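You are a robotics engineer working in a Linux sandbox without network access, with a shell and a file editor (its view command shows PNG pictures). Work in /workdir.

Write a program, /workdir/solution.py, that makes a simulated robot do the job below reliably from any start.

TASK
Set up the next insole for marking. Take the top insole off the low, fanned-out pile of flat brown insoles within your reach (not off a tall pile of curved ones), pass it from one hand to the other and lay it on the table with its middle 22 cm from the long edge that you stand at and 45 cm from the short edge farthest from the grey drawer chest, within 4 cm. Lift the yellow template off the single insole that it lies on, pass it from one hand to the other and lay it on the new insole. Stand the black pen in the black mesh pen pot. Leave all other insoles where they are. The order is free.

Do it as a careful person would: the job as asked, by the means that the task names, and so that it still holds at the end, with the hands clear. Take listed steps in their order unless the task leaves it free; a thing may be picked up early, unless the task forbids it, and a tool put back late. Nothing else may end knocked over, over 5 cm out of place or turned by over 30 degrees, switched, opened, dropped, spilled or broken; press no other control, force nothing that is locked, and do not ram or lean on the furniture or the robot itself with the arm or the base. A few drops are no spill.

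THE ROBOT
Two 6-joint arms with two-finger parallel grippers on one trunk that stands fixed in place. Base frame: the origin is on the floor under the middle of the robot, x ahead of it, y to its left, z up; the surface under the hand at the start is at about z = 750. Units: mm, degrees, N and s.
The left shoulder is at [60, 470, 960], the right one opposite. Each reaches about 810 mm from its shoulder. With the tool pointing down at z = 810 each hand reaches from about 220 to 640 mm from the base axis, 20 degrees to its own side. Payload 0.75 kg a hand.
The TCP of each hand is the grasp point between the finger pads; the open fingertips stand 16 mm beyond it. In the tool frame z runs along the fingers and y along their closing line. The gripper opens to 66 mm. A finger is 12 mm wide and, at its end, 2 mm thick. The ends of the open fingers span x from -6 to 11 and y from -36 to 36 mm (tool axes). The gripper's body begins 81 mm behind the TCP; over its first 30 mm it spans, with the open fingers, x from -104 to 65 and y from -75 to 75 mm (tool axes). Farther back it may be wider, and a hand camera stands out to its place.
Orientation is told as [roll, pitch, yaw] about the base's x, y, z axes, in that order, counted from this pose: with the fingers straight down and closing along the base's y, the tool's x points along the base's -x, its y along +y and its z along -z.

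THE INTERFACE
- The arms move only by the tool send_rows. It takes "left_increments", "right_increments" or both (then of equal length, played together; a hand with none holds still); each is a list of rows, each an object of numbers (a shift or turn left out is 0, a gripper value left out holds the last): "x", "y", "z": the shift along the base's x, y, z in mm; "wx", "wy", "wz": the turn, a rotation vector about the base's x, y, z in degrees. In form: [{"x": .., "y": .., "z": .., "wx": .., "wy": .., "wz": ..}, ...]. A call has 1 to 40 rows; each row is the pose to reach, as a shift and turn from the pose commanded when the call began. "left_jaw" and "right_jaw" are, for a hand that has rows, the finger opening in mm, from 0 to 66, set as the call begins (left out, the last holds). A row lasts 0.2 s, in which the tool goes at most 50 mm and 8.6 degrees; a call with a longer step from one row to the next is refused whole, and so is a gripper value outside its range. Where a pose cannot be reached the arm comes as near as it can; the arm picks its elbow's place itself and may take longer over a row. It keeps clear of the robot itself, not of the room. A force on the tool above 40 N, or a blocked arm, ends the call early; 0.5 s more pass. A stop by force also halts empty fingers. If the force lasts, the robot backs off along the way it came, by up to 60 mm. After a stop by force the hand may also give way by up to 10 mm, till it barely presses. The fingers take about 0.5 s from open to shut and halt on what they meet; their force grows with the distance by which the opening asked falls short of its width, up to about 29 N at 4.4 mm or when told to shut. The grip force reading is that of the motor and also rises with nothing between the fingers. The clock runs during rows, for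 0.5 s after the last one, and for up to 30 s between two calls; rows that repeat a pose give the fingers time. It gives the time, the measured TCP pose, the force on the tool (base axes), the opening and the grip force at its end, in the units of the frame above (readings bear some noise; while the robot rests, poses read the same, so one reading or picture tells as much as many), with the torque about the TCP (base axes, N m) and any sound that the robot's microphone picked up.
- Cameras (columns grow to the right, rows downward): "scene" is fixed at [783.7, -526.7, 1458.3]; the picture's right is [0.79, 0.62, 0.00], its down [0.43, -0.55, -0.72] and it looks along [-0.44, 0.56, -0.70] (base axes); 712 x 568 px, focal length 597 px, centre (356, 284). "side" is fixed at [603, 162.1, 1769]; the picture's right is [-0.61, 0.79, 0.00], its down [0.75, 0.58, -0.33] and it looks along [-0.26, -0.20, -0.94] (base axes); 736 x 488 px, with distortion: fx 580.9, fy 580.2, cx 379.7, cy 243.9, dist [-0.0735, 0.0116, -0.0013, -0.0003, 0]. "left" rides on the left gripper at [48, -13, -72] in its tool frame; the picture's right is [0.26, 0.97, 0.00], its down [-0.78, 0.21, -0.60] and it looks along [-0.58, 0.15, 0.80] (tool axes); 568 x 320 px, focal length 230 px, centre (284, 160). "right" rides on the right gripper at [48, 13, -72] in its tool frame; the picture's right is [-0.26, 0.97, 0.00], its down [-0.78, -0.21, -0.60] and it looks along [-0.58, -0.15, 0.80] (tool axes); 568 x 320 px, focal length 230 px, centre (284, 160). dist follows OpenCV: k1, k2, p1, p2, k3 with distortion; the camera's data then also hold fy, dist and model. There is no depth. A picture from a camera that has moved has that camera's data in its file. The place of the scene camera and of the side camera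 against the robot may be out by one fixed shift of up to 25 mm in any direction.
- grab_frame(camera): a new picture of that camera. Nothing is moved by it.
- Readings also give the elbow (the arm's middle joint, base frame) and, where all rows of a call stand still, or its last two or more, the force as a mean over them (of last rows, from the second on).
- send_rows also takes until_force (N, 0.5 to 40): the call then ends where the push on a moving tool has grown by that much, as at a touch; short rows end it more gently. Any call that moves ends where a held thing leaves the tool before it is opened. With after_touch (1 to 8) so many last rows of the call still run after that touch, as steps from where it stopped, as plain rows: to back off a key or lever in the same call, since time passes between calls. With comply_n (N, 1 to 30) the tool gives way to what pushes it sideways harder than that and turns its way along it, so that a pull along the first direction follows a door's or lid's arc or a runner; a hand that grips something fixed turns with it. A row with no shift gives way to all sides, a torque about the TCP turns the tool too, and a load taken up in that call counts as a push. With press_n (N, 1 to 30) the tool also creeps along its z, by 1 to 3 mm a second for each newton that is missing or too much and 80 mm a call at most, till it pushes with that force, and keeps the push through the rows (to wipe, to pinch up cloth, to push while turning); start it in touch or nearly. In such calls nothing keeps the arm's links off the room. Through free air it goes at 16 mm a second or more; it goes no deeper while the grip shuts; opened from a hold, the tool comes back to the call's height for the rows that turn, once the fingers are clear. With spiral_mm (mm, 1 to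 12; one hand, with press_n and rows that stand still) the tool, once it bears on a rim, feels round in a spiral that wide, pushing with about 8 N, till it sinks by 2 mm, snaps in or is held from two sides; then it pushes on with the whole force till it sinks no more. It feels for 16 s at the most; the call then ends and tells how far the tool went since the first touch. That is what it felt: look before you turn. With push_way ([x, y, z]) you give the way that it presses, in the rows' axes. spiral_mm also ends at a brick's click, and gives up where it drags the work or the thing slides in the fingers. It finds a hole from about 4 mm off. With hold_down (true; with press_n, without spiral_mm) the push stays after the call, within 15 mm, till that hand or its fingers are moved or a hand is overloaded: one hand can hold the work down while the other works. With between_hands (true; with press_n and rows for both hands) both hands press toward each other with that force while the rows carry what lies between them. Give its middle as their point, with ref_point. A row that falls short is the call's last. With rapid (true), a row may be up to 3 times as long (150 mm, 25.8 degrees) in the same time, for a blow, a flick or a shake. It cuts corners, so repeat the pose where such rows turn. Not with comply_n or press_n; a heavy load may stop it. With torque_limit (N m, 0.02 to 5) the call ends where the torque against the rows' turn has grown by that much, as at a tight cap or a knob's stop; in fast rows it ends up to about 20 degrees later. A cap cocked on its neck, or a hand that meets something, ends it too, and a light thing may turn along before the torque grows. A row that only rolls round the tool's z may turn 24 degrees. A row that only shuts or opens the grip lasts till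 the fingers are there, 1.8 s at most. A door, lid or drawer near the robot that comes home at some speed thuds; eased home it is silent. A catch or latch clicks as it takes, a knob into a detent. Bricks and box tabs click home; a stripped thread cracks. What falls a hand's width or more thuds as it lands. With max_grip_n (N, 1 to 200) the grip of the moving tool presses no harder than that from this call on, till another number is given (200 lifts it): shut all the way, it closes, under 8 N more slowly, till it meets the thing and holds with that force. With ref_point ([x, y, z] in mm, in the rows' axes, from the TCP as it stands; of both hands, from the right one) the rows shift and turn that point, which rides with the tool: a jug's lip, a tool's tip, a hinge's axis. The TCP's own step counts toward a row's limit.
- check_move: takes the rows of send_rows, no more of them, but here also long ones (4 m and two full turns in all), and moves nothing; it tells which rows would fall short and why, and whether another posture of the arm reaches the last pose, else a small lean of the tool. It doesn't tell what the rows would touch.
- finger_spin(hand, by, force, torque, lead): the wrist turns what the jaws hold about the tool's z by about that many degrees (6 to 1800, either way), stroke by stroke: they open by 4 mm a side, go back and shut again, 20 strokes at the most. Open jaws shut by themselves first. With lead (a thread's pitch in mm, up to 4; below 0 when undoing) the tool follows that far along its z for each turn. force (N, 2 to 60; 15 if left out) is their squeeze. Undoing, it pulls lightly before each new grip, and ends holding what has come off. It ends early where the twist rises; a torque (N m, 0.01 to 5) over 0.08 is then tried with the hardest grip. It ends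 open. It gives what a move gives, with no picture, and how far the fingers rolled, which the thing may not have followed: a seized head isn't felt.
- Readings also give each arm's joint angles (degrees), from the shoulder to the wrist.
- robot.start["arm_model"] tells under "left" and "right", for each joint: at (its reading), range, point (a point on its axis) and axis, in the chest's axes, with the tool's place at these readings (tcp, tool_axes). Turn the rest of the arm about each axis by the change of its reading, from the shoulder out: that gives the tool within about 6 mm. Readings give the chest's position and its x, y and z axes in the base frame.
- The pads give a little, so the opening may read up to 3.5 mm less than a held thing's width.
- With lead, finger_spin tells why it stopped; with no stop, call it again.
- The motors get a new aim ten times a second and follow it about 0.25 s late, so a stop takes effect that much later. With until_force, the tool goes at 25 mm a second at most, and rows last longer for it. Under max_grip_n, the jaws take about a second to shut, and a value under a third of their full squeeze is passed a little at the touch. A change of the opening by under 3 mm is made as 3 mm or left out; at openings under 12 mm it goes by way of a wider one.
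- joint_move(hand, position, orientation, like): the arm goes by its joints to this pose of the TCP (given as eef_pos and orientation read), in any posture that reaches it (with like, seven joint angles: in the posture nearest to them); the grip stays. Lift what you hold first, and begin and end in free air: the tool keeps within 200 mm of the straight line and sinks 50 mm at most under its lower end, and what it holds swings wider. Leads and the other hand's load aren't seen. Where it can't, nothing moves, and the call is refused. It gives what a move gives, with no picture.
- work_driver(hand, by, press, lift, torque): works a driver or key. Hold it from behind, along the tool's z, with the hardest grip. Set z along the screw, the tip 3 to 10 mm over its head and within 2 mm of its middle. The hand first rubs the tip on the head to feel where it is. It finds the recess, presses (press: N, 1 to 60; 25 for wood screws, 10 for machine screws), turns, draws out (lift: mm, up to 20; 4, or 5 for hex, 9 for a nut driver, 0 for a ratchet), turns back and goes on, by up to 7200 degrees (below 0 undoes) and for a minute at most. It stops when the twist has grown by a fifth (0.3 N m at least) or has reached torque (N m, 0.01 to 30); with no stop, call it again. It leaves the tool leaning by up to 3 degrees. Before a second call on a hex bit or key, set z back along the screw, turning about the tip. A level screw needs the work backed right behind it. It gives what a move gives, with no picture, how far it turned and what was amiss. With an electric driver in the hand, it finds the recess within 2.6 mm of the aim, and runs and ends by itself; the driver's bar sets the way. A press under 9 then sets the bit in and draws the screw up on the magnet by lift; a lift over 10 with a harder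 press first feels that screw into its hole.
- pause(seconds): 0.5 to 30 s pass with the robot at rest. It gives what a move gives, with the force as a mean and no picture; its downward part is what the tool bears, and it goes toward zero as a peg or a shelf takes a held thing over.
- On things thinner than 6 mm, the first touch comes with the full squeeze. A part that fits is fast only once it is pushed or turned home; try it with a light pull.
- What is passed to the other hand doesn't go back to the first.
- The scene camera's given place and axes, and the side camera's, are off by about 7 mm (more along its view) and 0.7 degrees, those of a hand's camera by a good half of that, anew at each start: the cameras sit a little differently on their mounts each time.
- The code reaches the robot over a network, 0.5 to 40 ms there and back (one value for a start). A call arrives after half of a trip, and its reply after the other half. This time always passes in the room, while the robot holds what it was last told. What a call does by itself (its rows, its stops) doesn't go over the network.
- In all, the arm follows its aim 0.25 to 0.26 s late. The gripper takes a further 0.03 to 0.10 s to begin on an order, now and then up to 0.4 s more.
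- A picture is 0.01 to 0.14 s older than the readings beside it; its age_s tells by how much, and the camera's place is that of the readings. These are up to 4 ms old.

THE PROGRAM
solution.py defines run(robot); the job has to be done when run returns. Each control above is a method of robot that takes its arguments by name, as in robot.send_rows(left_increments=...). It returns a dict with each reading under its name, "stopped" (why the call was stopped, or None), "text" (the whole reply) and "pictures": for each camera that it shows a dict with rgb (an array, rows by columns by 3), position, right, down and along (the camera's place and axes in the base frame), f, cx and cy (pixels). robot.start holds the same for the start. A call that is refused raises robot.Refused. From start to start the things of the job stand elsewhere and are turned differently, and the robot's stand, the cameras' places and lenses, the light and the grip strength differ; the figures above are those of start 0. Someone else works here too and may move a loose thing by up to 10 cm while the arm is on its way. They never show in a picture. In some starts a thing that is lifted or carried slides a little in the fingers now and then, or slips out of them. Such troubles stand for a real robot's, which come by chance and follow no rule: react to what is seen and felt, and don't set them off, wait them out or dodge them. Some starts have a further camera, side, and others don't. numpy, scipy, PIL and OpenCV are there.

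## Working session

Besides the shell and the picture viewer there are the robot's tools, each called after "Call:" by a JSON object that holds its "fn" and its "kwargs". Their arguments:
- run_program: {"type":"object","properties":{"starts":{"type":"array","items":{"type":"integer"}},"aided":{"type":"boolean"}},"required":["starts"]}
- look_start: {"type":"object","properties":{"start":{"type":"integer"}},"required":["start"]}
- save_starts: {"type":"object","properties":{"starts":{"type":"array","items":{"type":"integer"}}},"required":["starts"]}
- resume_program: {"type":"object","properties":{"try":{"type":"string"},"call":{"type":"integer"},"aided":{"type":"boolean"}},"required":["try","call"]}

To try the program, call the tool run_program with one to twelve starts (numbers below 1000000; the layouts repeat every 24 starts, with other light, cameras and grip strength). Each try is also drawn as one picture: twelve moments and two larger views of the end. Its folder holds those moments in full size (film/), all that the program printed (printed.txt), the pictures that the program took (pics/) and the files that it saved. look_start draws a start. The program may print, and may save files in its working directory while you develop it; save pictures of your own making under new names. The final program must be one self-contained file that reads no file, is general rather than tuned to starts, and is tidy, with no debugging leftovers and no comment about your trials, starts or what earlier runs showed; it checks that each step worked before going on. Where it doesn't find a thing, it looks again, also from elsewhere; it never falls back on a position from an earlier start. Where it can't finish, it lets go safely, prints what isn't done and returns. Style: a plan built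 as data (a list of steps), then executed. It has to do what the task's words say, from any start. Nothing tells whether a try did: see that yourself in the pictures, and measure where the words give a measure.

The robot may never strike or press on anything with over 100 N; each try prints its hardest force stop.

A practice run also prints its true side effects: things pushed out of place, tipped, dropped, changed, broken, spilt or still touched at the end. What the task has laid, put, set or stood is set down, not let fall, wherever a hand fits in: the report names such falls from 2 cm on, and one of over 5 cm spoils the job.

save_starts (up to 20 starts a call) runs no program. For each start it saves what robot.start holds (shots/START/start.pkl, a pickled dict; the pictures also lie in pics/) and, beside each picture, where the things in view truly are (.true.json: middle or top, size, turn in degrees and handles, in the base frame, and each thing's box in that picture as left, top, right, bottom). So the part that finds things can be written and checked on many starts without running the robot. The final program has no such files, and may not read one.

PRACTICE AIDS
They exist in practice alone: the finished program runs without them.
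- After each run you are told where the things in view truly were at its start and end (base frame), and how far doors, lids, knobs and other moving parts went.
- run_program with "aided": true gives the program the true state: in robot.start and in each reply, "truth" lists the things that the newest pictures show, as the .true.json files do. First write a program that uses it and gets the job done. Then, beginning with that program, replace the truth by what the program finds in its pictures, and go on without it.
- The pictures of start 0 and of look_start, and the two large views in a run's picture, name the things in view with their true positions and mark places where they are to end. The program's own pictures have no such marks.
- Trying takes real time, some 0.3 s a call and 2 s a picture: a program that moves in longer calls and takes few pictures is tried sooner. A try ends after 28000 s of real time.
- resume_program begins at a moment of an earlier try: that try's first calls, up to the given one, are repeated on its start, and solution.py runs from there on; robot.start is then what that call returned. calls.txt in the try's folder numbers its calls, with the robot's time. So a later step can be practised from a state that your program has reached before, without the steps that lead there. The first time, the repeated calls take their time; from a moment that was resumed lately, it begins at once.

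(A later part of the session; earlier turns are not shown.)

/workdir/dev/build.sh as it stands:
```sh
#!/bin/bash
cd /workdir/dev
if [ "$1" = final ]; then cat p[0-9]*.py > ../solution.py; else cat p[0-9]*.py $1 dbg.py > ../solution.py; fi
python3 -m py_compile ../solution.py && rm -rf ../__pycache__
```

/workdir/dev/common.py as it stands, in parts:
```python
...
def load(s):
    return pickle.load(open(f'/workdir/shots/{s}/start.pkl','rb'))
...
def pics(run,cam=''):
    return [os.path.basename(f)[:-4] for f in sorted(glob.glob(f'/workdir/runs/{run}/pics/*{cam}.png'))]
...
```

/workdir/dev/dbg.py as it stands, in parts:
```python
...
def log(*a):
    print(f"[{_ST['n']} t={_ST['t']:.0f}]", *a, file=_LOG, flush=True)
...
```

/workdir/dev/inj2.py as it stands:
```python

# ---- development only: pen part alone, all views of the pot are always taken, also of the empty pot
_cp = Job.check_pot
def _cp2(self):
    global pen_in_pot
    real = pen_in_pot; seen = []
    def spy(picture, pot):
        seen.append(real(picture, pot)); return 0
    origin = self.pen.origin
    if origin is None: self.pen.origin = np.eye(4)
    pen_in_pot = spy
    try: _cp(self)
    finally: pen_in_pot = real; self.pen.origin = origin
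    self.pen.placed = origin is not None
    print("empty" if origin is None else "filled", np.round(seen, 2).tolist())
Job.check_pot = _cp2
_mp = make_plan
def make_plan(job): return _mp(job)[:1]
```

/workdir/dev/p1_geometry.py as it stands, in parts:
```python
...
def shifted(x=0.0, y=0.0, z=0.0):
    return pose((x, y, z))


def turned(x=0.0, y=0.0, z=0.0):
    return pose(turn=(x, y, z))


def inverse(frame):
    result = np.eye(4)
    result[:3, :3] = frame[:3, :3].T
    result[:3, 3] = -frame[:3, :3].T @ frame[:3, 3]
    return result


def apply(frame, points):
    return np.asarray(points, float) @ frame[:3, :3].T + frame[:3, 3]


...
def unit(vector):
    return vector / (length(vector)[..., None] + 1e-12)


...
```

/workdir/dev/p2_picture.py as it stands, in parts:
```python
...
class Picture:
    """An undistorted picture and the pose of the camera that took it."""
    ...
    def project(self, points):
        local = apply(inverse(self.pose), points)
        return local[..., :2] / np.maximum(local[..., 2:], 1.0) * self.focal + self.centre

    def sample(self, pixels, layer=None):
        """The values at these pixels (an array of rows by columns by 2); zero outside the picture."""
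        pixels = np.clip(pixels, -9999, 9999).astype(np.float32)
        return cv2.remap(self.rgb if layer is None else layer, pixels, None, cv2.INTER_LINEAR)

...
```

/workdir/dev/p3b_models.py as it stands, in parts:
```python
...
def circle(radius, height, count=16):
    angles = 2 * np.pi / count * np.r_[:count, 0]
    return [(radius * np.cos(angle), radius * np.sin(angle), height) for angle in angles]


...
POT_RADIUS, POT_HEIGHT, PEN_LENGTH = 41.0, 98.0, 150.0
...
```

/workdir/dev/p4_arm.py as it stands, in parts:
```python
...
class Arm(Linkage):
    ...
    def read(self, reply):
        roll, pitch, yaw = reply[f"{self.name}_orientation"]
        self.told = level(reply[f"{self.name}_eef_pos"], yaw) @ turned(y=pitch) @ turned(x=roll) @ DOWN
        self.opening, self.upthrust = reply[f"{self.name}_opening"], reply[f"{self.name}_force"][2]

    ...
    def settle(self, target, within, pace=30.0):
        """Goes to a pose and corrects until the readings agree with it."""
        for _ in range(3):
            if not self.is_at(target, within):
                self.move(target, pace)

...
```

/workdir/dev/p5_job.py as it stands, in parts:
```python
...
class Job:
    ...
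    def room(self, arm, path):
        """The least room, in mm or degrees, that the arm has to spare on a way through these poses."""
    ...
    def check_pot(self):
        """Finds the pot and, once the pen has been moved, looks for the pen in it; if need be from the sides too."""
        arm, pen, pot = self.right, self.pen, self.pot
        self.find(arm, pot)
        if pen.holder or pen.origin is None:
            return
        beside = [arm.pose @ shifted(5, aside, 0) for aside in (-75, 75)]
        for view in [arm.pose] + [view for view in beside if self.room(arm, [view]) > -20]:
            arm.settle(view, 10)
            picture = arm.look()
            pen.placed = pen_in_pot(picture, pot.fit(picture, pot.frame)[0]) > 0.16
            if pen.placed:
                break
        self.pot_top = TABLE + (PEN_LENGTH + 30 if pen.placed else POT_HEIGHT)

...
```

Call:
{"fn": "run_program", "kwargs": {"starts": [1223,1219,1213,1205], "aided": true}}

```text
start 1223: the program ran to its end; ended at 80 s after 51 calls; force stops 0; side effects: none; picture: runs/038_start1223/film.png
truly, at the start (base frame, mm): right insole middle [410.0, 261.0, 796.0], turned 0.0 degrees; table marking spot top [500.0, -20.0, 750.0], turned -90.0 degrees; left marking template middle [315.0, 125.0, 759.0], turned -5.0 degrees; pen middle [324.0, -92.0, 755.0], turned -63.0 degrees; pen pot middle [515.0, -254.0, 799.0], turned -2.0 degrees; left insole middle [351.0, 147.0, 755.0], turned -3.0 degrees; left insole middle [410.0, 264.0, 790.0], turned 0.0 degrees; left insole middle [410.0, 269.0, 784.0], turned 0.0 degrees; left insole middle [410.0, 276.0, 778.0], turned 0.0 degrees; left insole middle [410.0, 283.0, 773.0], turned 0.0 degrees; left insole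 middle [410.0, 290.0, 767.0], turned 0.0 degrees; left insole middle [410.0, 297.0, 761.0], turned 0.0 degrees; left insole middle [410.0, 304.0, 756.0], turned 0.0 degrees; wedge insole middle [700.0, 9.0, 835.0], turned -103.0 degrees; wedge insole middle [687.0, 12.0, 812.0], turned -102.0 degrees; wedge insole middle [694.0, 14.0, 820.0], turned -101.0 degrees
truly, at the end (base frame, mm): right insole middle [410.0, 261.0, 796.0], turned 0.0 degrees; table marking spot top [500.0, -20.0, 750.0], turned -90.0 degrees; left marking template middle [315.0, 125.0, 759.0], turned -5.0 degrees; pen middle [520.0, -260.0, 816.0], turned -38.0 degrees; pen pot middle [515.0, -254.0, 799.0], turned -2.0 degrees; left insole middle [410.0, 264.0, 790.0], turned 0.0 degrees; left insole middle [410.0, 269.0, 784.0], turned 0.0 degrees; left insole middle [410.0, 276.0, 778.0], turned 0.0 degrees; left insole middle [410.0, 283.0, 773.0], turned 0.0 degrees; left insole middle [410.0, 290.0, 767.0], turned 0.0 degrees; left insole middle [410.0, 297.0, 761.0], turned 0.0 degrees; left insole middle [410.0, 304.0, 756.0], turned 0.0 degrees; paper slip middle [675.0, -110.0, 751.0], its own corners [[638.0, -85.0, 750.0], [638.0, -135.0, 750.0], [712.0, -135.0, 750.0], [712.0, -85.0, 750.0]], 100% lying open; left insole middle [351.0, 147.0, 755.0], turned -3.0 degrees; wedge insole middle [766.0, -22.0, 886.0], turned -113.0 degrees; wedge insole middle [758.0, -16.0, 879.0], turned -112.0 degrees
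truly, parts that move: tally counter count key slides from 0 (shut) to 4 (open) mm: -0 at the start, -0 to -0 on the way, -0 at the end
empty [0.08, 0.05, 0.12]
filled [0.16, 0.22]
All done.
calls 51 pics 17 t 79.6

start 1219: the program ran to its end; ended at 78 s after 51 calls; force stops 0; side effects: none; picture: runs/038_start1219/film.png
truly, at the start (base frame, mm): right insole middle [560.0, 211.0, 796.0], turned 0.0 degrees; table marking spot top [650.0, -70.0, 750.0], turned -90.0 degrees; left marking template middle [465.0, 75.0, 759.0], turned -5.0 degrees; pen middle [474.0, -142.0, 755.0], turned -63.0 degrees; pen pot middle [662.0, -287.0, 799.0], turned 73.0 degrees; left insole middle [501.0, 97.0, 755.0], turned -3.0 degrees
truly, at the end (base frame, mm): right insole middle [560.0, 211.0, 796.0], turned 0.0 degrees; table marking spot top [650.0, -70.0, 750.0], turned -90.0 degrees; left marking template middle [465.0, 75.0, 759.0], turned -5.0 degrees; pen middle [669.0, -286.0, 816.0], turned -10.0 degrees; pen pot middle [662.0, -287.0, 799.0], turned 73.0 degrees; left insole middle [560.0, 214.0, 790.0], turned 0.0 degrees; left insole middle [560.0, 219.0, 784.0], turned 0.0 degrees; left insole middle [560.0, 226.0, 778.0], turned 0.0 degrees; left insole middle [560.0, 233.0, 773.0], turned 0.0 degrees; left insole middle [560.0, 240.0, 767.0], turned 0.0 degrees; left insole middle [560.0, 247.0, 761.0], turned 0.0 degrees; left insole middle [560.0, 254.0, 756.0], turned 0.0 degrees; paper slip middle [825.0, -160.0, 751.0], its own corners [[788.0, -135.0, 750.0], [788.0, -185.0, 750.0], [862.0, -185.0, 750.0], [862.0, -135.0, 750.0]], 100% lying open; left insole middle [501.0, 97.0, 755.0], turned -3.0 degrees
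empty [0.05, 0.02, 0.01]
filled [0.59, 0.4, 0.48]
All done.
calls 51 pics 18 t 77.9

start 1213: the program ran to its end; ended at 81 s after 53 calls; force stops 0; side effects: none; picture: runs/038_start1213/film.png
truly, at the start (base frame, mm): right insole middle [410.0, 261.0, 796.0], turned 0.0 degrees; table marking spot top [500.0, -20.0, 750.0], turned -90.0 degrees; left marking template middle [315.0, 125.0, 759.0], turned -5.0 degrees; pen middle [324.0, -92.0, 755.0], turned -63.0 degrees; pen pot middle [490.0, -174.0, 799.0], turned -145.0 degrees; left insole middle [351.0, 147.0, 755.0], turned -3.0 degrees; left insole middle [410.0, 264.0, 790.0], turned 0.0 degrees; left insole middle [410.0, 269.0, 784.0], turned 0.0 degrees; left insole middle [410.0, 276.0, 778.0], turned 0.0 degrees; left insole middle [410.0, 283.0, 773.0], turned 0.0 degrees; left insole middle [410.0, 290.0, 767.0], turned 0.0 degrees; left insole middle [410.0, 297.0, 761.0], turned 0.0 degrees; left insole middle [410.0, 304.0, 756.0], turned 0.0 degrees; paper slip middle [675.0, -110.0, 751.0], its own corners [[638.0, -85.0, 750.0], [638.0, -135.0, 750.0], [712.0, -135.0, 750.0], [712.0, -85.0, 750.0]], 100% lying open; wedge insole middle [687.0, 12.0, 812.0], turned -102.0 degrees; wedge insole middle [700.0, 9.0, 835.0], turned -103.0 degrees
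truly, at the end (base frame, mm): right insole middle [410.0, 261.0, 796.0], turned 0.0 degrees; table marking spot top [500.0, -20.0, 750.0], turned -90.0 degrees; left marking template middle [315.0, 125.0, 759.0], turned -5.0 degrees; pen middle [498.0, -173.0, 815.0], turned 1.0 degrees; pen pot middle [490.0, -174.0, 799.0], turned -145.0 degrees; left insole middle [410.0, 264.0, 790.0], turned 0.0 degrees; left insole middle [410.0, 269.0, 784.0], turned 0.0 degrees; left insole middle [410.0, 276.0, 778.0], turned 0.0 degrees; left insole middle [410.0, 283.0, 773.0], turned 0.0 degrees; left insole middle [410.0, 290.0, 767.0], turned 0.0 degrees; left insole middle [410.0, 297.0, 761.0], turned 0.0 degrees; left insole middle [410.0, 304.0, 756.0], turned 0.0 degrees; paper slip middle [675.0, -110.0, 751.0], its own corners [[638.0, -85.0, 750.0], [638.0, -135.0, 750.0], [712.0, -135.0, 750.0], [712.0, -85.0, 750.0]], 100% lying open; left insole middle [351.0, 147.0, 755.0], turned -3.0 degrees; wedge insole middle [709.0, 3.0, 842.0], turned -103.0 degrees; wedge insole middle [700.0, 9.0, 835.0], turned -103.0 degrees
empty [0.1, 0.03, 0.13]
filled [0.46, 0.04, 0.54]
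All done.
calls 53 pics 18 t 81.0

start 1205: the program ran to its end; ended at 77 s after 49 calls; force stops 0; side effects: none; picture: runs/038_start1205/film.png
truly, at the start (base frame, mm): right insole middle [460.0, 211.0, 796.0], turned 0.0 degrees; table marking spot top [550.0, -70.0, 750.0], turned -90.0 degrees; left marking template middle [365.0, 75.0, 759.0], turned -5.0 degrees; pen middle [374.0, -142.0, 755.0], turned -63.0 degrees; pen pot middle [523.0, -317.0, 799.0], turned 134.0 degrees; left insole middle [401.0, 97.0, 755.0], turned -3.0 degrees; left insole middle [460.0, 214.0, 790.0], turned 0.0 degrees; left insole middle [460.0, 219.0, 784.0], turned 0.0 degrees; left insole middle [460.0, 226.0, 778.0], turned 0.0 degrees; left insole middle [460.0, 233.0, 773.0], turned 0.0 degrees; left insole middle [460.0, 240.0, 767.0], turned 0.0 degrees; left insole middle [460.0, 247.0, 761.0], turned 0.0 degrees; left insole middle [460.0, 254.0, 756.0], turned 0.0 degrees
truly, at the end (base frame, mm): right insole middle [460.0, 211.0, 796.0], turned 0.0 degrees; table marking spot top [550.0, -70.0, 750.0], turned -90.0 degrees; left marking template middle [365.0, 75.0, 759.0], turned -5.0 degrees; pen middle [529.0, -321.0, 816.0], turned -26.0 degrees; pen pot middle [523.0, -317.0, 799.0], turned 134.0 degrees; left insole middle [460.0, 214.0, 790.0], turned 0.0 degrees; left insole middle [460.0, 219.0, 784.0], turned 0.0 degrees; left insole middle [460.0, 226.0, 778.0], turned 0.0 degrees; left insole middle [460.0, 233.0, 773.0], turned 0.0 degrees; left insole middle [460.0, 240.0, 767.0], turned 0.0 degrees; left insole middle [460.0, 247.0, 761.0], turned 0.0 degrees; left insole middle [460.0, 254.0, 756.0],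 turned 0.0 degrees; paper slip middle [725.0, -160.0, 751.0], its own corners [[688.0, -135.0, 750.0], [688.0, -185.0, 750.0], [762.0, -185.0, 750.0], [762.0, -135.0, 750.0]], 100% lying open; left insole middle [401.0, 97.0, 755.0], turned -3.0 degrees; wedge insole middle [759.0, -47.0, 842.0], turned -103.0 degrees; tally counter count key middle [864.0, -610.0, 802.0], slid to -0.0 (shut 0.0, open 4.0)
truly, parts that move: tally counter count key slides from 0 (shut) to 4 (open) mm: -0 at the start, -0 to -0 on the way, -0 at the end
empty [0.03, 0.08, 0.13]
filled [0.18, 0.23]
All done.
calls 49 pics 17 t 76.5
```

```bash
cd /workdir/dev && cat rt.py && cat p2_picture.py | sed -n 1,75p && cat > pp1.py <<'E'
import pickle,glob,re,numpy as np
D=[]
for r in sorted(glob.glob('/workdir/runs/03[05678]*')+glob.glob('/workdir/runs/02[89]*')):
    try: F,M,P=pickle.load(open(r+'/fits.pkl','rb'))
    except Exception as e: continue
    L=open(r+'/log.txt').read().split('\n'); t0=t1=None; pics=[]
    for l in L:
        if '== take_pen' in l and t0 is None: t0=int(l[1:].split()[0])
        if '== let_go pen' in l: t1=int(l[1:].split()[0])
        if 'pen_in_pot pic' in l: pics.append(int(l.split()[-2]))
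    if t0 is None or t1 is None: continue
    if sum('== take_pen' in l for l in L)>1: continue
    best={}
    for name,num,raw,Pp,us,g,T,q,pts in F:
        if name=='pot' and q>0.55 and (num<t0 or (num>t1 and num in pics)) and (num not in best or q>best[num][-1]): best[num]=(r.split('/')[-1],num,num>t1,raw,Pp,us,T,q)
    D+=best.values()
pickle.dump(D,open('pp.pkl','wb')); print(len(D),sum(d[2] for d in D))
E
python3 pp1.py
```

```text
from common import *
import sys
for f in sorted(glob.glob('/workdir/dev/p[0-9]*.py')): exec(compile(open(f).read(),f,'exec'))
np.set_printoptions(precision=1,suppress=True,linewidth=200)
def draw(p,O,T,k=1.5,reach=2,gamma=.7):
    P,n,d,w=O.measure(p,T,reach); u=p.project(apply(T,P)); im=cv2.resize((255*(p.rgb/255)**gamma).astype(np.uint8),None,fx=k,fy=k)
    for a,b,c in zip(u,d,w):
        if np.abs(a).max()<3000: cv2.circle(im,tuple((((a+.5)*k-.5)*16).astype(int)),16,(0,255,0) if c>.2 and abs(b)<1.2 else (255,0,0),-1,cv2.LINE_AA,4)
    return im
def p6(T): return np.r_[T[:3,3],turn_of(T)]

# ---------------------------------------------------------------- pictures

def camera_pose(data):
    frame = np.eye(4)
    axes = np.array([data["right"], data["down"], data["along"]], float).T
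    frame[:3, :3] = Rotation.from_matrix(axes).as_matrix()
    frame[:3, 3] = data["position"]
    return frame


class Picture:
    """An undistorted picture and the pose of the camera that took it."""

    def __init__(self, data):
        self.focal = np.array([data["f"], data.get("fy", data["f"])], float)
        self.centre = np.array([data["cx"], data["cy"]], float)
        self.pose = camera_pose(data)
        rgb = np.ascontiguousarray(data["rgb"], np.uint8)
        if data.get("dist") is not None:
            matrix = np.array([[self.focal[0], 0, self.centre[0]], [0, self.focal[1], self.centre[1]], [0, 0, 1]])
            rgb = cv2.undistort(rgb, matrix, np.array(data["dist"], float))
        self.rgb = cv2.GaussianBlur(rgb.astype(np.float32), (0, 0), 0.6)
        self.usable = np.ones(rgb.shape[:2], np.uint8)

    @property
    def eye(self):
        return self.pose[:3, 3]

    def project(self, points):
        local = apply(inverse(self.pose), points)
        return local[..., :2] / np.maximum(local[..., 2:], 1.0) * self.focal + self.centre

    def sample(self, pixels, layer=None):
        """The values at these pixels (an array of rows by columns by 2); zero outside the picture."""
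        pixels = np.clip(pixels, -9999, 9999).astype(np.float32)
        return cv2.remap(self.rgb if layer is None else layer, pixels, None, cv2.INTER_LINEAR)

    def shows(self, pixels):
        return self.sample(pixels, np.pad(self.usable[1:-1, 1:-1], 1).astype(np.float32)) > 0.99


def hues(rgb):
    """The logarithms of red over green and of green over blue, which shade leaves alone."""
    logs = np.log(rgb + 4.0)
    return logs[..., 0] - logs[..., 1], logs[..., 1] - logs[..., 2]


def yellow(rgb):
    red, green = hues(rgb)
    plain = ramp(green, 0.42, 0.58) * ramp(red, 0.50, 0.38) * ramp(rgb[..., 0], 70, 105)
    glaring = ramp(rgb[..., 0], 215, 240) * ramp(green - red, 0.12, 0.22) * ramp(green, 0.16, 0.26)
    return np.maximum(plain, glaring)


def brown(rgb):
    red, green = hues(rgb)
    return (ramp(red + green, 0.20, 0.36) * ramp(green, 0.62, 0.50) * ramp(red - green, 0.30, 0.18)
            * ramp(rgb[..., 0], 30, 50) * ramp(np.minimum(green - red, (rgb[..., 0] - 200) / 180), 0.22, 0.12))


def seam(rgb):
    """What is brown and lighter than its surroundings, like the band along an insole's rim."""
    light = rgb.mean(-1)
    return brown(rgb) * ramp(light / (cv2.medianBlur(light.astype(np.uint8), 5) + 0.5), 1.0, 1.05)


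def grey(rgb):
    red, green = hues(rgb)
    return ramp(np.abs(red + green - 0.05), 0.34, 0.24)


def black(rgb):
    return ramp(rgb.max(-1), 85, 50)

195 116
```

```bash
cd /workdir/dev && cat > pp2.py <<'E'
from rt import *
D=pickle.load(open('pp.pkl','rb'))
def pip(picture,pot,close=0,ring=9,mn=6,side=9,hi=0.6,blur=1,off=12):
    feet = [(x, y, 4) for x in range(-36, 37, 4) for y in range(-36, 37, 4) if np.hypot(x, y) < 37]
    pairs = apply(pot, list(itertools.product(feet, circle(36, POT_HEIGHT, 60))))
    foot, axis = pairs[:, :1], unit(pairs[:, 1:] - pairs[:, :1])
    g=picture.rgb.mean(-1)
    if close: g=cv2.morphologyEx(g,cv2.MORPH_CLOSE,cv2.getStructuringElement(cv2.MORPH_ELLIPSE,(close,close)))
    light = np.log(cv2.GaussianBlur(g, (0, 0), blur) + off)
    rings = picture.project(apply(pot, [circle(40.5, 95), circle(40, 2)]))
    clear = cv2.polylines(picture.usable.copy(), rings.round().astype(np.int32), True, 0, ring) if ring else picture.usable
    def darkness(marks):
        points = foot + axis * marks[:, None]
        aside = unit(np.cross(axis, points - picture.eye))
        left, middle, right = (picture.sample(picture.project(points + k * aside), light) for k in (-side, 0, side))
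        counts = picture.sample(picture.project(points), clear)
        return (np.clip(np.minimum(left, right) - middle, -0.2, hi) * counts).sum(1) / np.maximum(counts.sum(1), mn)
    front, back = np.arange(14, 52, 4), np.r_[104:130:3, 141:149:3]
    return max(np.minimum(darkness(front), darkness(back)).max(),np.minimum(darkness(PEN_LENGTH - front), darkness(PEN_LENGTH - back)).max())
def pic(d):
    p=Picture(d[3]); p.pose=d[4]; p.usable=d[5]; return p
V=[dict(),dict(ring=5),dict(close=5,ring=0),dict(close=5,ring=5),dict(close=7,ring=0),dict(close=7,ring=3),dict(close=5,ring=3,off=4),dict(close=5,ring=0,side=11),dict(close=7,ring=0,side=11)]
def one(d):
    p=pic(d); return [pip(p,d[6],**v) for v in V]
if __name__=='__main__':
    from multiprocessing import Pool
    R=np.array(Pool(8).map(one,D)); f=np.array([d[2] for d in D])
    np.set_printoptions(precision=2)
    for k,v in enumerate(V):
        print(v,'\n  empty top',np.sort(R[~f,k])[::-1][:6],'filled low',np.sort(R[f,k])[:16])
    print([(D[i][0],D[i][1]) for i in np.where(f)[0][np.argsort(R[f,0])[:14]]])
E
nproc; time python3 pp2.py
```

```text
2
{} 
  empty top [0.14 0.13 0.13 0.13 0.12 0.12] filled low [0.02 0.03 0.04 0.1  0.12 0.14 0.15 0.16 0.16 0.18 0.18 0.2  0.22 0.23 0.27 0.27]
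{'ring': 5} 
  empty top [0.25 0.24 0.24 0.19 0.19 0.18] filled low [0.09 0.09 0.13 0.14 0.21 0.23 0.23 0.28 0.28 0.3  0.32 0.36 0.36 0.36 0.37 0.37]
{'close': 5, 'ring': 0} 
  empty top [0.3  0.26 0.25 0.24 0.23 0.23] filled low [0.06 0.08 0.16 0.17 0.17 0.17 0.18 0.21 0.23 0.31 0.31 0.31 0.32 0.32 0.33 0.33]
{'close': 5, 'ring': 5} 
  empty top [0.24 0.22 0.19 0.19 0.19 0.17] filled low [0.06 0.08 0.1  0.11 0.12 0.12 0.18 0.18 0.24 0.25 0.25 0.26 0.27 0.27 0.3  0.31]
{'close': 7, 'ring': 0} 
  empty top [0.23 0.23 0.21 0.21 0.21 0.19] filled low [0.06 0.07 0.14 0.15 0.15 0.16 0.16 0.17 0.18 0.2  0.25 0.27 0.27 0.28 0.28 0.28]
{'close': 7, 'ring': 3} 
  empty top [0.21 0.21 0.19 0.19 0.18 0.18] filled low [0.06 0.07 0.11 0.12 0.12 0.14 0.14 0.15 0.18 0.21 0.25 0.26 0.27 0.27 0.27 0.29]
{'close': 5, 'ring': 3, 'off': 4} 
  empty top [0.28 0.26 0.23 0.23 0.22 0.22] filled low [0.07 0.08 0.15 0.15 0.16 0.17 0.2  0.2  0.28 0.3  0.34 0.34 0.35 0.36 0.37 0.37]
{'close': 5, 'ring': 0, 'side': 11} 
  empty top [0.31 0.26 0.26 0.26 0.26 0.25] filled low [0.06 0.06 0.19 0.19 0.2  0.22 0.23 0.28 0.29 0.31 0.32 0.32 0.33 0.33 0.33 0.34]
{'close': 7, 'ring': 0, 'side': 11} 
  empty top [0.24 0.24 0.23 0.23 0.23 0.23] filled low [0.04 0.06 0.17 0.17 0.17 0.19 0.22 0.24 0.27 0.28 0.28 0.28 0.29 0.29 0.29 0.3 ]
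[('036_start1223', 51), ('036_start1223', 46), ('038_start1213', 51), ('037_start1205', 47), ('036_start1223', 44), ('036_start1223', 49), ('037_start1223', 48), ('038_start1223', 49), ('037_start1223', 46), ('038_start1205', 47), ('030_start123', 42), ('036_start1213', 44), ('038_start1223', 51), ('038_start1205', 49)]
real	5m2.383s
user	7m36.686s
sys	2m9.997s
```

```bash
cd /workdir/dev && python3 - <<'E'
s=open('p5_job.py').read()
old='''        beside = [arm.pose @ shifted(5, aside, 0) for aside in (-75, 75)]
        for view in [arm.pose] + [view for view in beside if self.room(arm, [view]) > -20]:
            arm.settle(view, 10)
'''
new='''        around = [arm.pose @ inverse(pot.view) @ turned(z=turn) @ pot.view for turn in (-120, 120, -80, 80)]
        for view in (arm.pose, max(around, key=lambda view: min(self.room(arm, [arm.pose, view]), -5))):
            arm.settle(view, 10)
'''
assert old in s
s=s.replace(old,new)
s=s.replace("looks for the pen in it; if need be from the sides too.","looks for the pen in it; if need be from another side.")
open('p5_job.py','w').write(s)
E
./build.sh inj2.py && echo ok
```

```text
ok
```

Call:
{"fn": "run_program", "kwargs": {"starts": [1223,1219,1213,1205,1209], "aided": true}}

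```text
start 1223: the program ran to its end; ended at 89 s after 49 calls; force stops 0; side effects: none; picture: runs/039_start1223/film.png
truly, at the start (base frame, mm): right insole middle [410.0, 261.0, 796.0], turned 0.0 degrees; table marking spot top [500.0, -20.0, 750.0], turned -90.0 degrees; left marking template middle [315.0, 125.0, 759.0], turned -5.0 degrees; pen middle [324.0, -92.0, 755.0], turned -63.0 degrees; pen pot middle [515.0, -254.0, 799.0], turned -2.0 degrees; left insole middle [351.0, 147.0, 755.0], turned -3.0 degrees; left insole middle [410.0, 264.0, 790.0], turned 0.0 degrees; left insole middle [410.0, 269.0, 784.0], turned 0.0 degrees; left insole middle [410.0, 276.0, 778.0], turned 0.0 degrees; left insole middle [410.0, 283.0, 773.0], turned 0.0 degrees; left insole middle [410.0, 290.0, 767.0], turned 0.0 degrees; left insole middle [410.0, 297.0, 761.0], turned 0.0 degrees; left insole middle [410.0, 304.0, 756.0], turned 0.0 degrees; wedge insole middle [700.0, 9.0, 835.0], turned -103.0 degrees; wedge insole middle [687.0, 12.0, 812.0], turned -102.0 degrees; wedge insole middle [694.0, 14.0, 820.0], turned -101.0 degrees
truly, at the end (base frame, mm): right insole middle [410.0, 261.0, 796.0], turned 0.0 degrees; table marking spot top [500.0, -20.0, 750.0], turned -90.0 degrees; left marking template middle [315.0, 125.0, 759.0], turned -5.0 degrees; pen middle [521.0, -259.0, 815.0], turned -32.0 degrees; pen pot middle [515.0, -254.0, 799.0], turned -2.0 degrees; left insole middle [410.0, 264.0, 790.0], turned 0.0 degrees; left insole middle [410.0, 269.0, 784.0], turned 0.0 degrees; left insole middle [410.0, 276.0, 778.0], turned 0.0 degrees; left insole middle [410.0, 283.0, 773.0], turned 0.0 degrees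; left insole middle [410.0, 290.0, 767.0], turned 0.0 degrees; left insole middle [410.0, 297.0, 761.0], turned 0.0 degrees; left insole middle [410.0, 304.0, 756.0], turned 0.0 degrees; paper slip middle [675.0, -110.0, 751.0], its own corners [[638.0, -85.0, 750.0], [638.0, -135.0, 750.0], [712.0, -135.0, 750.0], [712.0, -85.0, 750.0]], 100% lying open; left insole middle [351.0, 147.0, 755.0], turned -3.0 degrees; wedge insole middle [709.0, 3.0, 842.0], turned -103.0 degrees; wedge insole middle [700.0, 9.0, 835.0], turned -103.0 degrees
empty [0.07, 0.03]
filled [0.14, 0.57]
All done.
calls 49 pics 16 t 88.5

start 1219: the program ran to its end; ended at 84 s after 47 calls; force stops 0; side effects: none; picture: runs/039_start1219/film.png
truly, at the start (base frame, mm): right insole middle [560.0, 211.0, 796.0], turned 0.0 degrees; table marking spot top [650.0, -70.0, 750.0], turned -90.0 degrees; left marking template middle [465.0, 75.0, 759.0], turned -5.0 degrees; pen middle [474.0, -142.0, 755.0], turned -63.0 degrees; pen pot middle [662.0, -287.0, 799.0], turned 73.0 degrees; left insole middle [501.0, 97.0, 755.0], turned -3.0 degrees
truly, at the end (base frame, mm): right insole middle [560.0, 211.0, 796.0], turned 0.0 degrees; table marking spot top [650.0, -70.0, 750.0], turned -90.0 degrees; left marking template middle [465.0, 75.0, 759.0], turned -5.0 degrees; pen middle [669.0, -289.0, 816.0], turned -12.0 degrees; pen pot middle [662.0, -287.0, 799.0], turned 73.0 degrees; left insole middle [560.0, 214.0, 790.0], turned 0.0 degrees; left insole middle [560.0, 219.0, 784.0], turned 0.0 degrees; left insole middle [560.0, 226.0, 778.0], turned 0.0 degrees; left insole middle [560.0, 233.0, 773.0], turned 0.0 degrees; left insole middle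 [560.0, 240.0, 767.0], turned 0.0 degrees; left insole middle [560.0, 247.0, 761.0], turned 0.0 degrees; left insole middle [560.0, 254.0, 756.0], turned 0.0 degrees; paper slip middle [825.0, -160.0, 751.0], its own corners [[788.0, -135.0, 750.0], [788.0, -185.0, 750.0], [862.0, -185.0, 750.0], [862.0, -135.0, 750.0]], 100% lying open; wedge insole middle [859.0, -47.0, 842.0], turned -103.0 degrees; wedge insole middle [850.0, -41.0, 835.0], turned -103.0 degrees; wedge insole middle [837.0, -38.0, 812.0], turned -102.0 degrees
empty [0.05, 0.01]
filled [0.56, 0.58]
All done.
calls 47 pics 16 t 84.3

start 1213: the program ran to its end; ended at 87 s after 49 calls; force stops 0; side effects: none; picture: runs/039_start1213/film.png
truly, at the start (base frame, mm): right insole middle [410.0, 261.0, 796.0], turned 0.0 degrees; table marking spot top [500.0, -20.0, 750.0], turned -90.0 degrees; left marking template middle [315.0, 125.0, 759.0], turned -5.0 degrees; pen middle [324.0, -92.0, 755.0], turned -63.0 degrees; pen pot middle [490.0, -174.0, 799.0], turned -145.0 degrees; left insole middle [351.0, 147.0, 755.0], turned -3.0 degrees; left insole middle [410.0, 264.0, 790.0], turned 0.0 degrees; left insole middle [410.0, 269.0, 784.0], turned 0.0 degrees; left insole middle [410.0, 276.0, 778.0], turned 0.0 degrees; left insole middle [410.0, 283.0, 773.0], turned 0.0 degrees; left insole middle [410.0, 290.0, 767.0], turned 0.0 degrees; left insole middle [410.0, 297.0, 761.0], turned 0.0 degrees; left insole middle [410.0, 304.0, 756.0], turned 0.0 degrees; paper slip middle [675.0, -110.0, 751.0], its own corners [[638.0, -85.0, 750.0], [638.0, -135.0, 750.0], [712.0, -135.0, 750.0], [712.0, -85.0, 750.0]], 100% lying open; wedge insole middle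 [687.0, 12.0, 812.0], turned -102.0 degrees; wedge insole middle [700.0, 9.0, 835.0], turned -103.0 degrees
truly, at the end (base frame, mm): right insole middle [410.0, 261.0, 796.0], turned 0.0 degrees; table marking spot top [500.0, -20.0, 750.0], turned -90.0 degrees; left marking template middle [315.0, 125.0, 759.0], turned -5.0 degrees; pen middle [497.0, -176.0, 816.0], turned -5.0 degrees; pen pot middle [490.0, -174.0, 799.0], turned -145.0 degrees; left insole middle [410.0, 264.0, 790.0], turned 0.0 degrees; left insole middle [410.0, 269.0, 784.0], turned 0.0 degrees; left insole middle [410.0, 276.0, 778.0], turned 0.0 degrees; left insole middle [410.0, 283.0, 773.0], turned 0.0 degrees; left insole middle [410.0, 290.0, 767.0], turned 0.0 degrees; left insole middle [410.0, 297.0, 761.0], turned 0.0 degrees; left insole middle [410.0, 304.0, 756.0], turned 0.0 degrees; paper slip middle [675.0, -110.0, 751.0], its own corners [[638.0, -85.0, 750.0], [638.0, -135.0, 750.0], [712.0, -135.0, 750.0], [712.0, -85.0, 750.0]], 100% lying open; left insole middle [351.0, 147.0, 755.0], turned -3.0 degrees; wedge insole middle [700.0, 9.0, 835.0], turned -103.0 degrees; wedge insole middle [709.0, 3.0, 842.0], turned -103.0 degrees
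empty [0.07, 0.03]
filled [0.33, 0.57]
All done.
calls 49 pics 16 t 87.3

start 1205: the program ran to its end; ended at 86 s after 47 calls; force stops 0; side effects: none; picture: runs/039_start1205/film.png
truly, at the start (base frame, mm): right insole middle [460.0, 211.0, 796.0], turned 0.0 degrees; table marking spot top [550.0, -70.0, 750.0], turned -90.0 degrees; left marking template middle [365.0, 75.0, 759.0], turned -5.0 degrees; pen middle [374.0, -142.0, 755.0], turned -63.0 degrees; pen pot middle [523.0, -317.0, 799.0], turned 134.0 degrees; left insole middle [401.0, 97.0, 755.0], turned -3.0 degrees; left insole middle [460.0, 214.0, 790.0], turned 0.0 degrees; left insole middle [460.0, 219.0, 784.0], turned 0.0 degrees; left insole middle [460.0, 226.0, 778.0], turned 0.0 degrees; left insole middle [460.0, 233.0, 773.0], turned 0.0 degrees; left insole middle [460.0, 240.0, 767.0], turned 0.0 degrees; left insole middle [460.0, 247.0, 761.0], turned 0.0 degrees; left insole middle [460.0, 254.0, 756.0], turned 0.0 degrees
truly, at the end (base frame, mm): right insole middle [460.0, 211.0, 796.0], turned 0.0 degrees; table marking spot top [550.0, -70.0, 750.0], turned -90.0 degrees; left marking template middle [365.0, 75.0, 759.0], turned -5.0 degrees; pen middle [531.0, -319.0, 816.0], turned -23.0 degrees; pen pot middle [523.0, -317.0, 799.0], turned 134.0 degrees; left insole middle [460.0, 214.0, 790.0], turned 0.0 degrees; left insole middle [460.0, 219.0, 784.0], turned 0.0 degrees; left insole middle [460.0, 226.0, 778.0], turned 0.0 degrees; left insole middle [460.0, 233.0, 773.0], turned 0.0 degrees; left insole middle [460.0, 240.0, 767.0], turned 0.0 degrees; left insole middle [460.0, 247.0, 761.0], turned 0.0 degrees; left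 insole middle [460.0, 254.0, 756.0], turned 0.0 degrees; paper slip middle [725.0, -160.0, 751.0], its own corners [[688.0, -135.0, 750.0], [688.0, -185.0, 750.0], [762.0, -185.0, 750.0], [762.0, -135.0, 750.0]], 100% lying open; wedge insole middle [759.0, -47.0, 842.0], turned -103.0 degrees; wedge insole middle [750.0, -41.0, 835.0], turned -103.0 degrees; wedge insole middle [752.0, -44.0, 828.0], turned -100.0 degrees
empty [0.02, 0.06]
filled [0.21, 0.6]
All done.
calls 47 pics 16 t 85.5

start 1209: the program ran to its end; ended at 82 s after 48 calls; force stops 0; side effects: none; picture: runs/039_start1209/film.png
truly, at the start (base frame, mm): right insole middle [410.0, 161.0, 796.0], turned 0.0 degrees; table marking spot top [500.0, -120.0, 750.0], turned -90.0 degrees; left marking template middle [315.0, 25.0, 759.0], turned -5.0 degrees; pen middle [324.0, -192.0, 755.0], turned -63.0 degrees; pen pot middle [574.0, -342.0, 799.0], turned -176.0 degrees; left insole middle [351.0, 47.0, 755.0], turned -3.0 degrees; left insole middle [410.0, 164.0, 790.0], turned 0.0 degrees; left insole middle [410.0, 169.0, 784.0], turned 0.0 degrees; left insole middle [410.0, 176.0, 778.0], turned 0.0 degrees; left insole middle [410.0, 183.0, 773.0], turned 0.0 degrees; left insole middle [410.0, 190.0, 767.0], turned 0.0 degrees; left insole middle [410.0, 197.0, 761.0], turned 0.0 degrees; left insole middle [410.0, 204.0, 756.0], turned 0.0 degrees; wedge insole middle [700.0, -91.0, 835.0], turned -103.0 degrees; wedge insole middle [709.0, -97.0, 842.0], turned -103.0 degrees; wedge insole middle [687.0, -88.0, 812.0], turned -102.0 degrees
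truly, at the end (base frame, mm): right insole middle [410.0, 161.0, 796.0], turned 0.0 degrees; table marking spot top [500.0, -120.0, 750.0], turned -90.0 degrees; left marking template middle [315.0, 25.0, 759.0], turned -5.0 degrees; pen middle [595.0, -353.0, 825.0], turned -23.0 degrees; pen pot middle [574.0, -342.0, 799.0], turned -176.0 degrees; paper slip middle [675.0, -210.0, 751.0], its own corners [[638.0, -185.0, 750.0], [638.0, -235.0, 750.0], [712.0, -235.0, 750.0], [712.0, -185.0, 750.0]], 100% lying open; left insole middle [410.0, 197.0, 761.0], turned 0.0 degrees; left insole middle [410.0, 204.0, 756.0], turned 0.0 degrees; left insole middle [410.0, 190.0, 767.0], turned 0.0 degrees; left insole middle [410.0, 183.0, 773.0], turned 0.0 degrees; left insole middle [410.0, 176.0, 778.0], turned 0.0 degrees; left insole middle [410.0, 164.0, 790.0], turned 0.0 degrees; left insole middle [410.0, 169.0, 784.0], turned 0.0 degrees; wedge insole middle [709.0, -97.0, 842.0], turned -103.0 degrees; wedge insole middle [766.0, -122.0, 886.0], turned -113.0 degrees; wedge insole middle [700.0, -91.0, 835.0], turned -103.0 degrees
empty [0.05, 0.03]
filled [0.5, 0.6]
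All done.
calls 48 pics 16 t 82.0
```

```bash
cd /workdir/dev && sed -i 's/pot.fit(picture, pot.frame)\[0\]) > 0.16/pot.fit(picture, pot.frame)[0]) > 0.2/' p5_job.py && grep -n "pen_in_pot(picture" p5_job.py && ./build.sh final && cp ../solution.py final_040.py && cd .. && wc -l solution.py && awk 'length>120{print FILENAME": "FNR}' solution.py; grep -n -i "truth\|open(\|pickle\|debug\|development\|start [0-9]\|trial\|log(" solution.py | grep -v "np.log"; grep -n "print(" solution.py; grep -n "#" solution.py | grep -v -- "-----" | cut -c1-150; sed -n 1,32p solution.py; python3 -m pyflakes solution.py 2>&1 | head -5
```

```text
388:            pen.placed = pen_in_pot(picture, pot.fit(picture, pot.frame)[0]) > 0.2
1282 solution.py
1274:            print(f"Trying to {part.aim}: {trouble}")
1282:    print("Not done: " + "; ".join(undone) if undone else "All done.")
512:        # The joints' readings are out by a skew, which mostly turns the tool and hardly shifts it where it works.
699:# Where the fingertips go in a piece's frame, how deep they may and how deep they must get, and the hand's leans.
708:    heights: tuple              # at which it may lie, the likeliest first
709:    reach: float                # from the shoulder, within which it is looked for
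710:    view: np.ndarray            # the tool's pose, in its frame, for a good look
711:    enough: float               # the share of its outline that proves it found
712:    plumb: float = ANY          # how nearly level it lies
713:    width: float = 0.0          # where the fingers take it
714:    forces: tuple = (200, 200)  # the most that they may press it with: picking it up, and taking it over
715:    held: tuple = ()            # the least and the most that the fingers open when they have it
716:    pinches: tuple = ()         # how it is picked up before it has changed hands, and after
717:    heel: tuple = ()            # where it is taken from the other hand
722:    mishaps: int = 0            # since it was last gripped
1131:            # Squeezed, it seems to hang lower on its left than it does; the hand is not to copy that.
"""Sets up the next insole for marking.

Things are found by fitting their outlines to the pictures: roughly in the fixed cameras, then exactly in the camera
of the hand that is to take them. The left hand picks up the insole and the template and passes each to the right
hand, which lays them on the marking place; the right hand also stands the pen in its pot. The plan is at the end.

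Lengths are in mm and angles in degrees. A pose is a 4 x 4 matrix, in the base frame unless said otherwise.
"""
import contextlib
import copy
import itertools
from collections import Counter, namedtuple
from dataclasses import dataclass

import cv2
import numpy as np
from scipy import ndimage
from scipy.interpolate import CubicSpline
from scipy.spatial.transform import Rotation


# ---------------------------------------------------------------- poses

def pose(shift=(0, 0, 0), turn=(0, 0, 0)):
    """The pose with this position and this rotation vector."""
    result = np.eye(4)
    result[:3, :3] = cv2.Rodrigues(np.radians(np.asarray(turn, float)))[0]
    result[:3, 3] = shift
    return result


def shifted(x=0.0, y=0.0, z=0.0):
python3.13: No module named pyflakes
```

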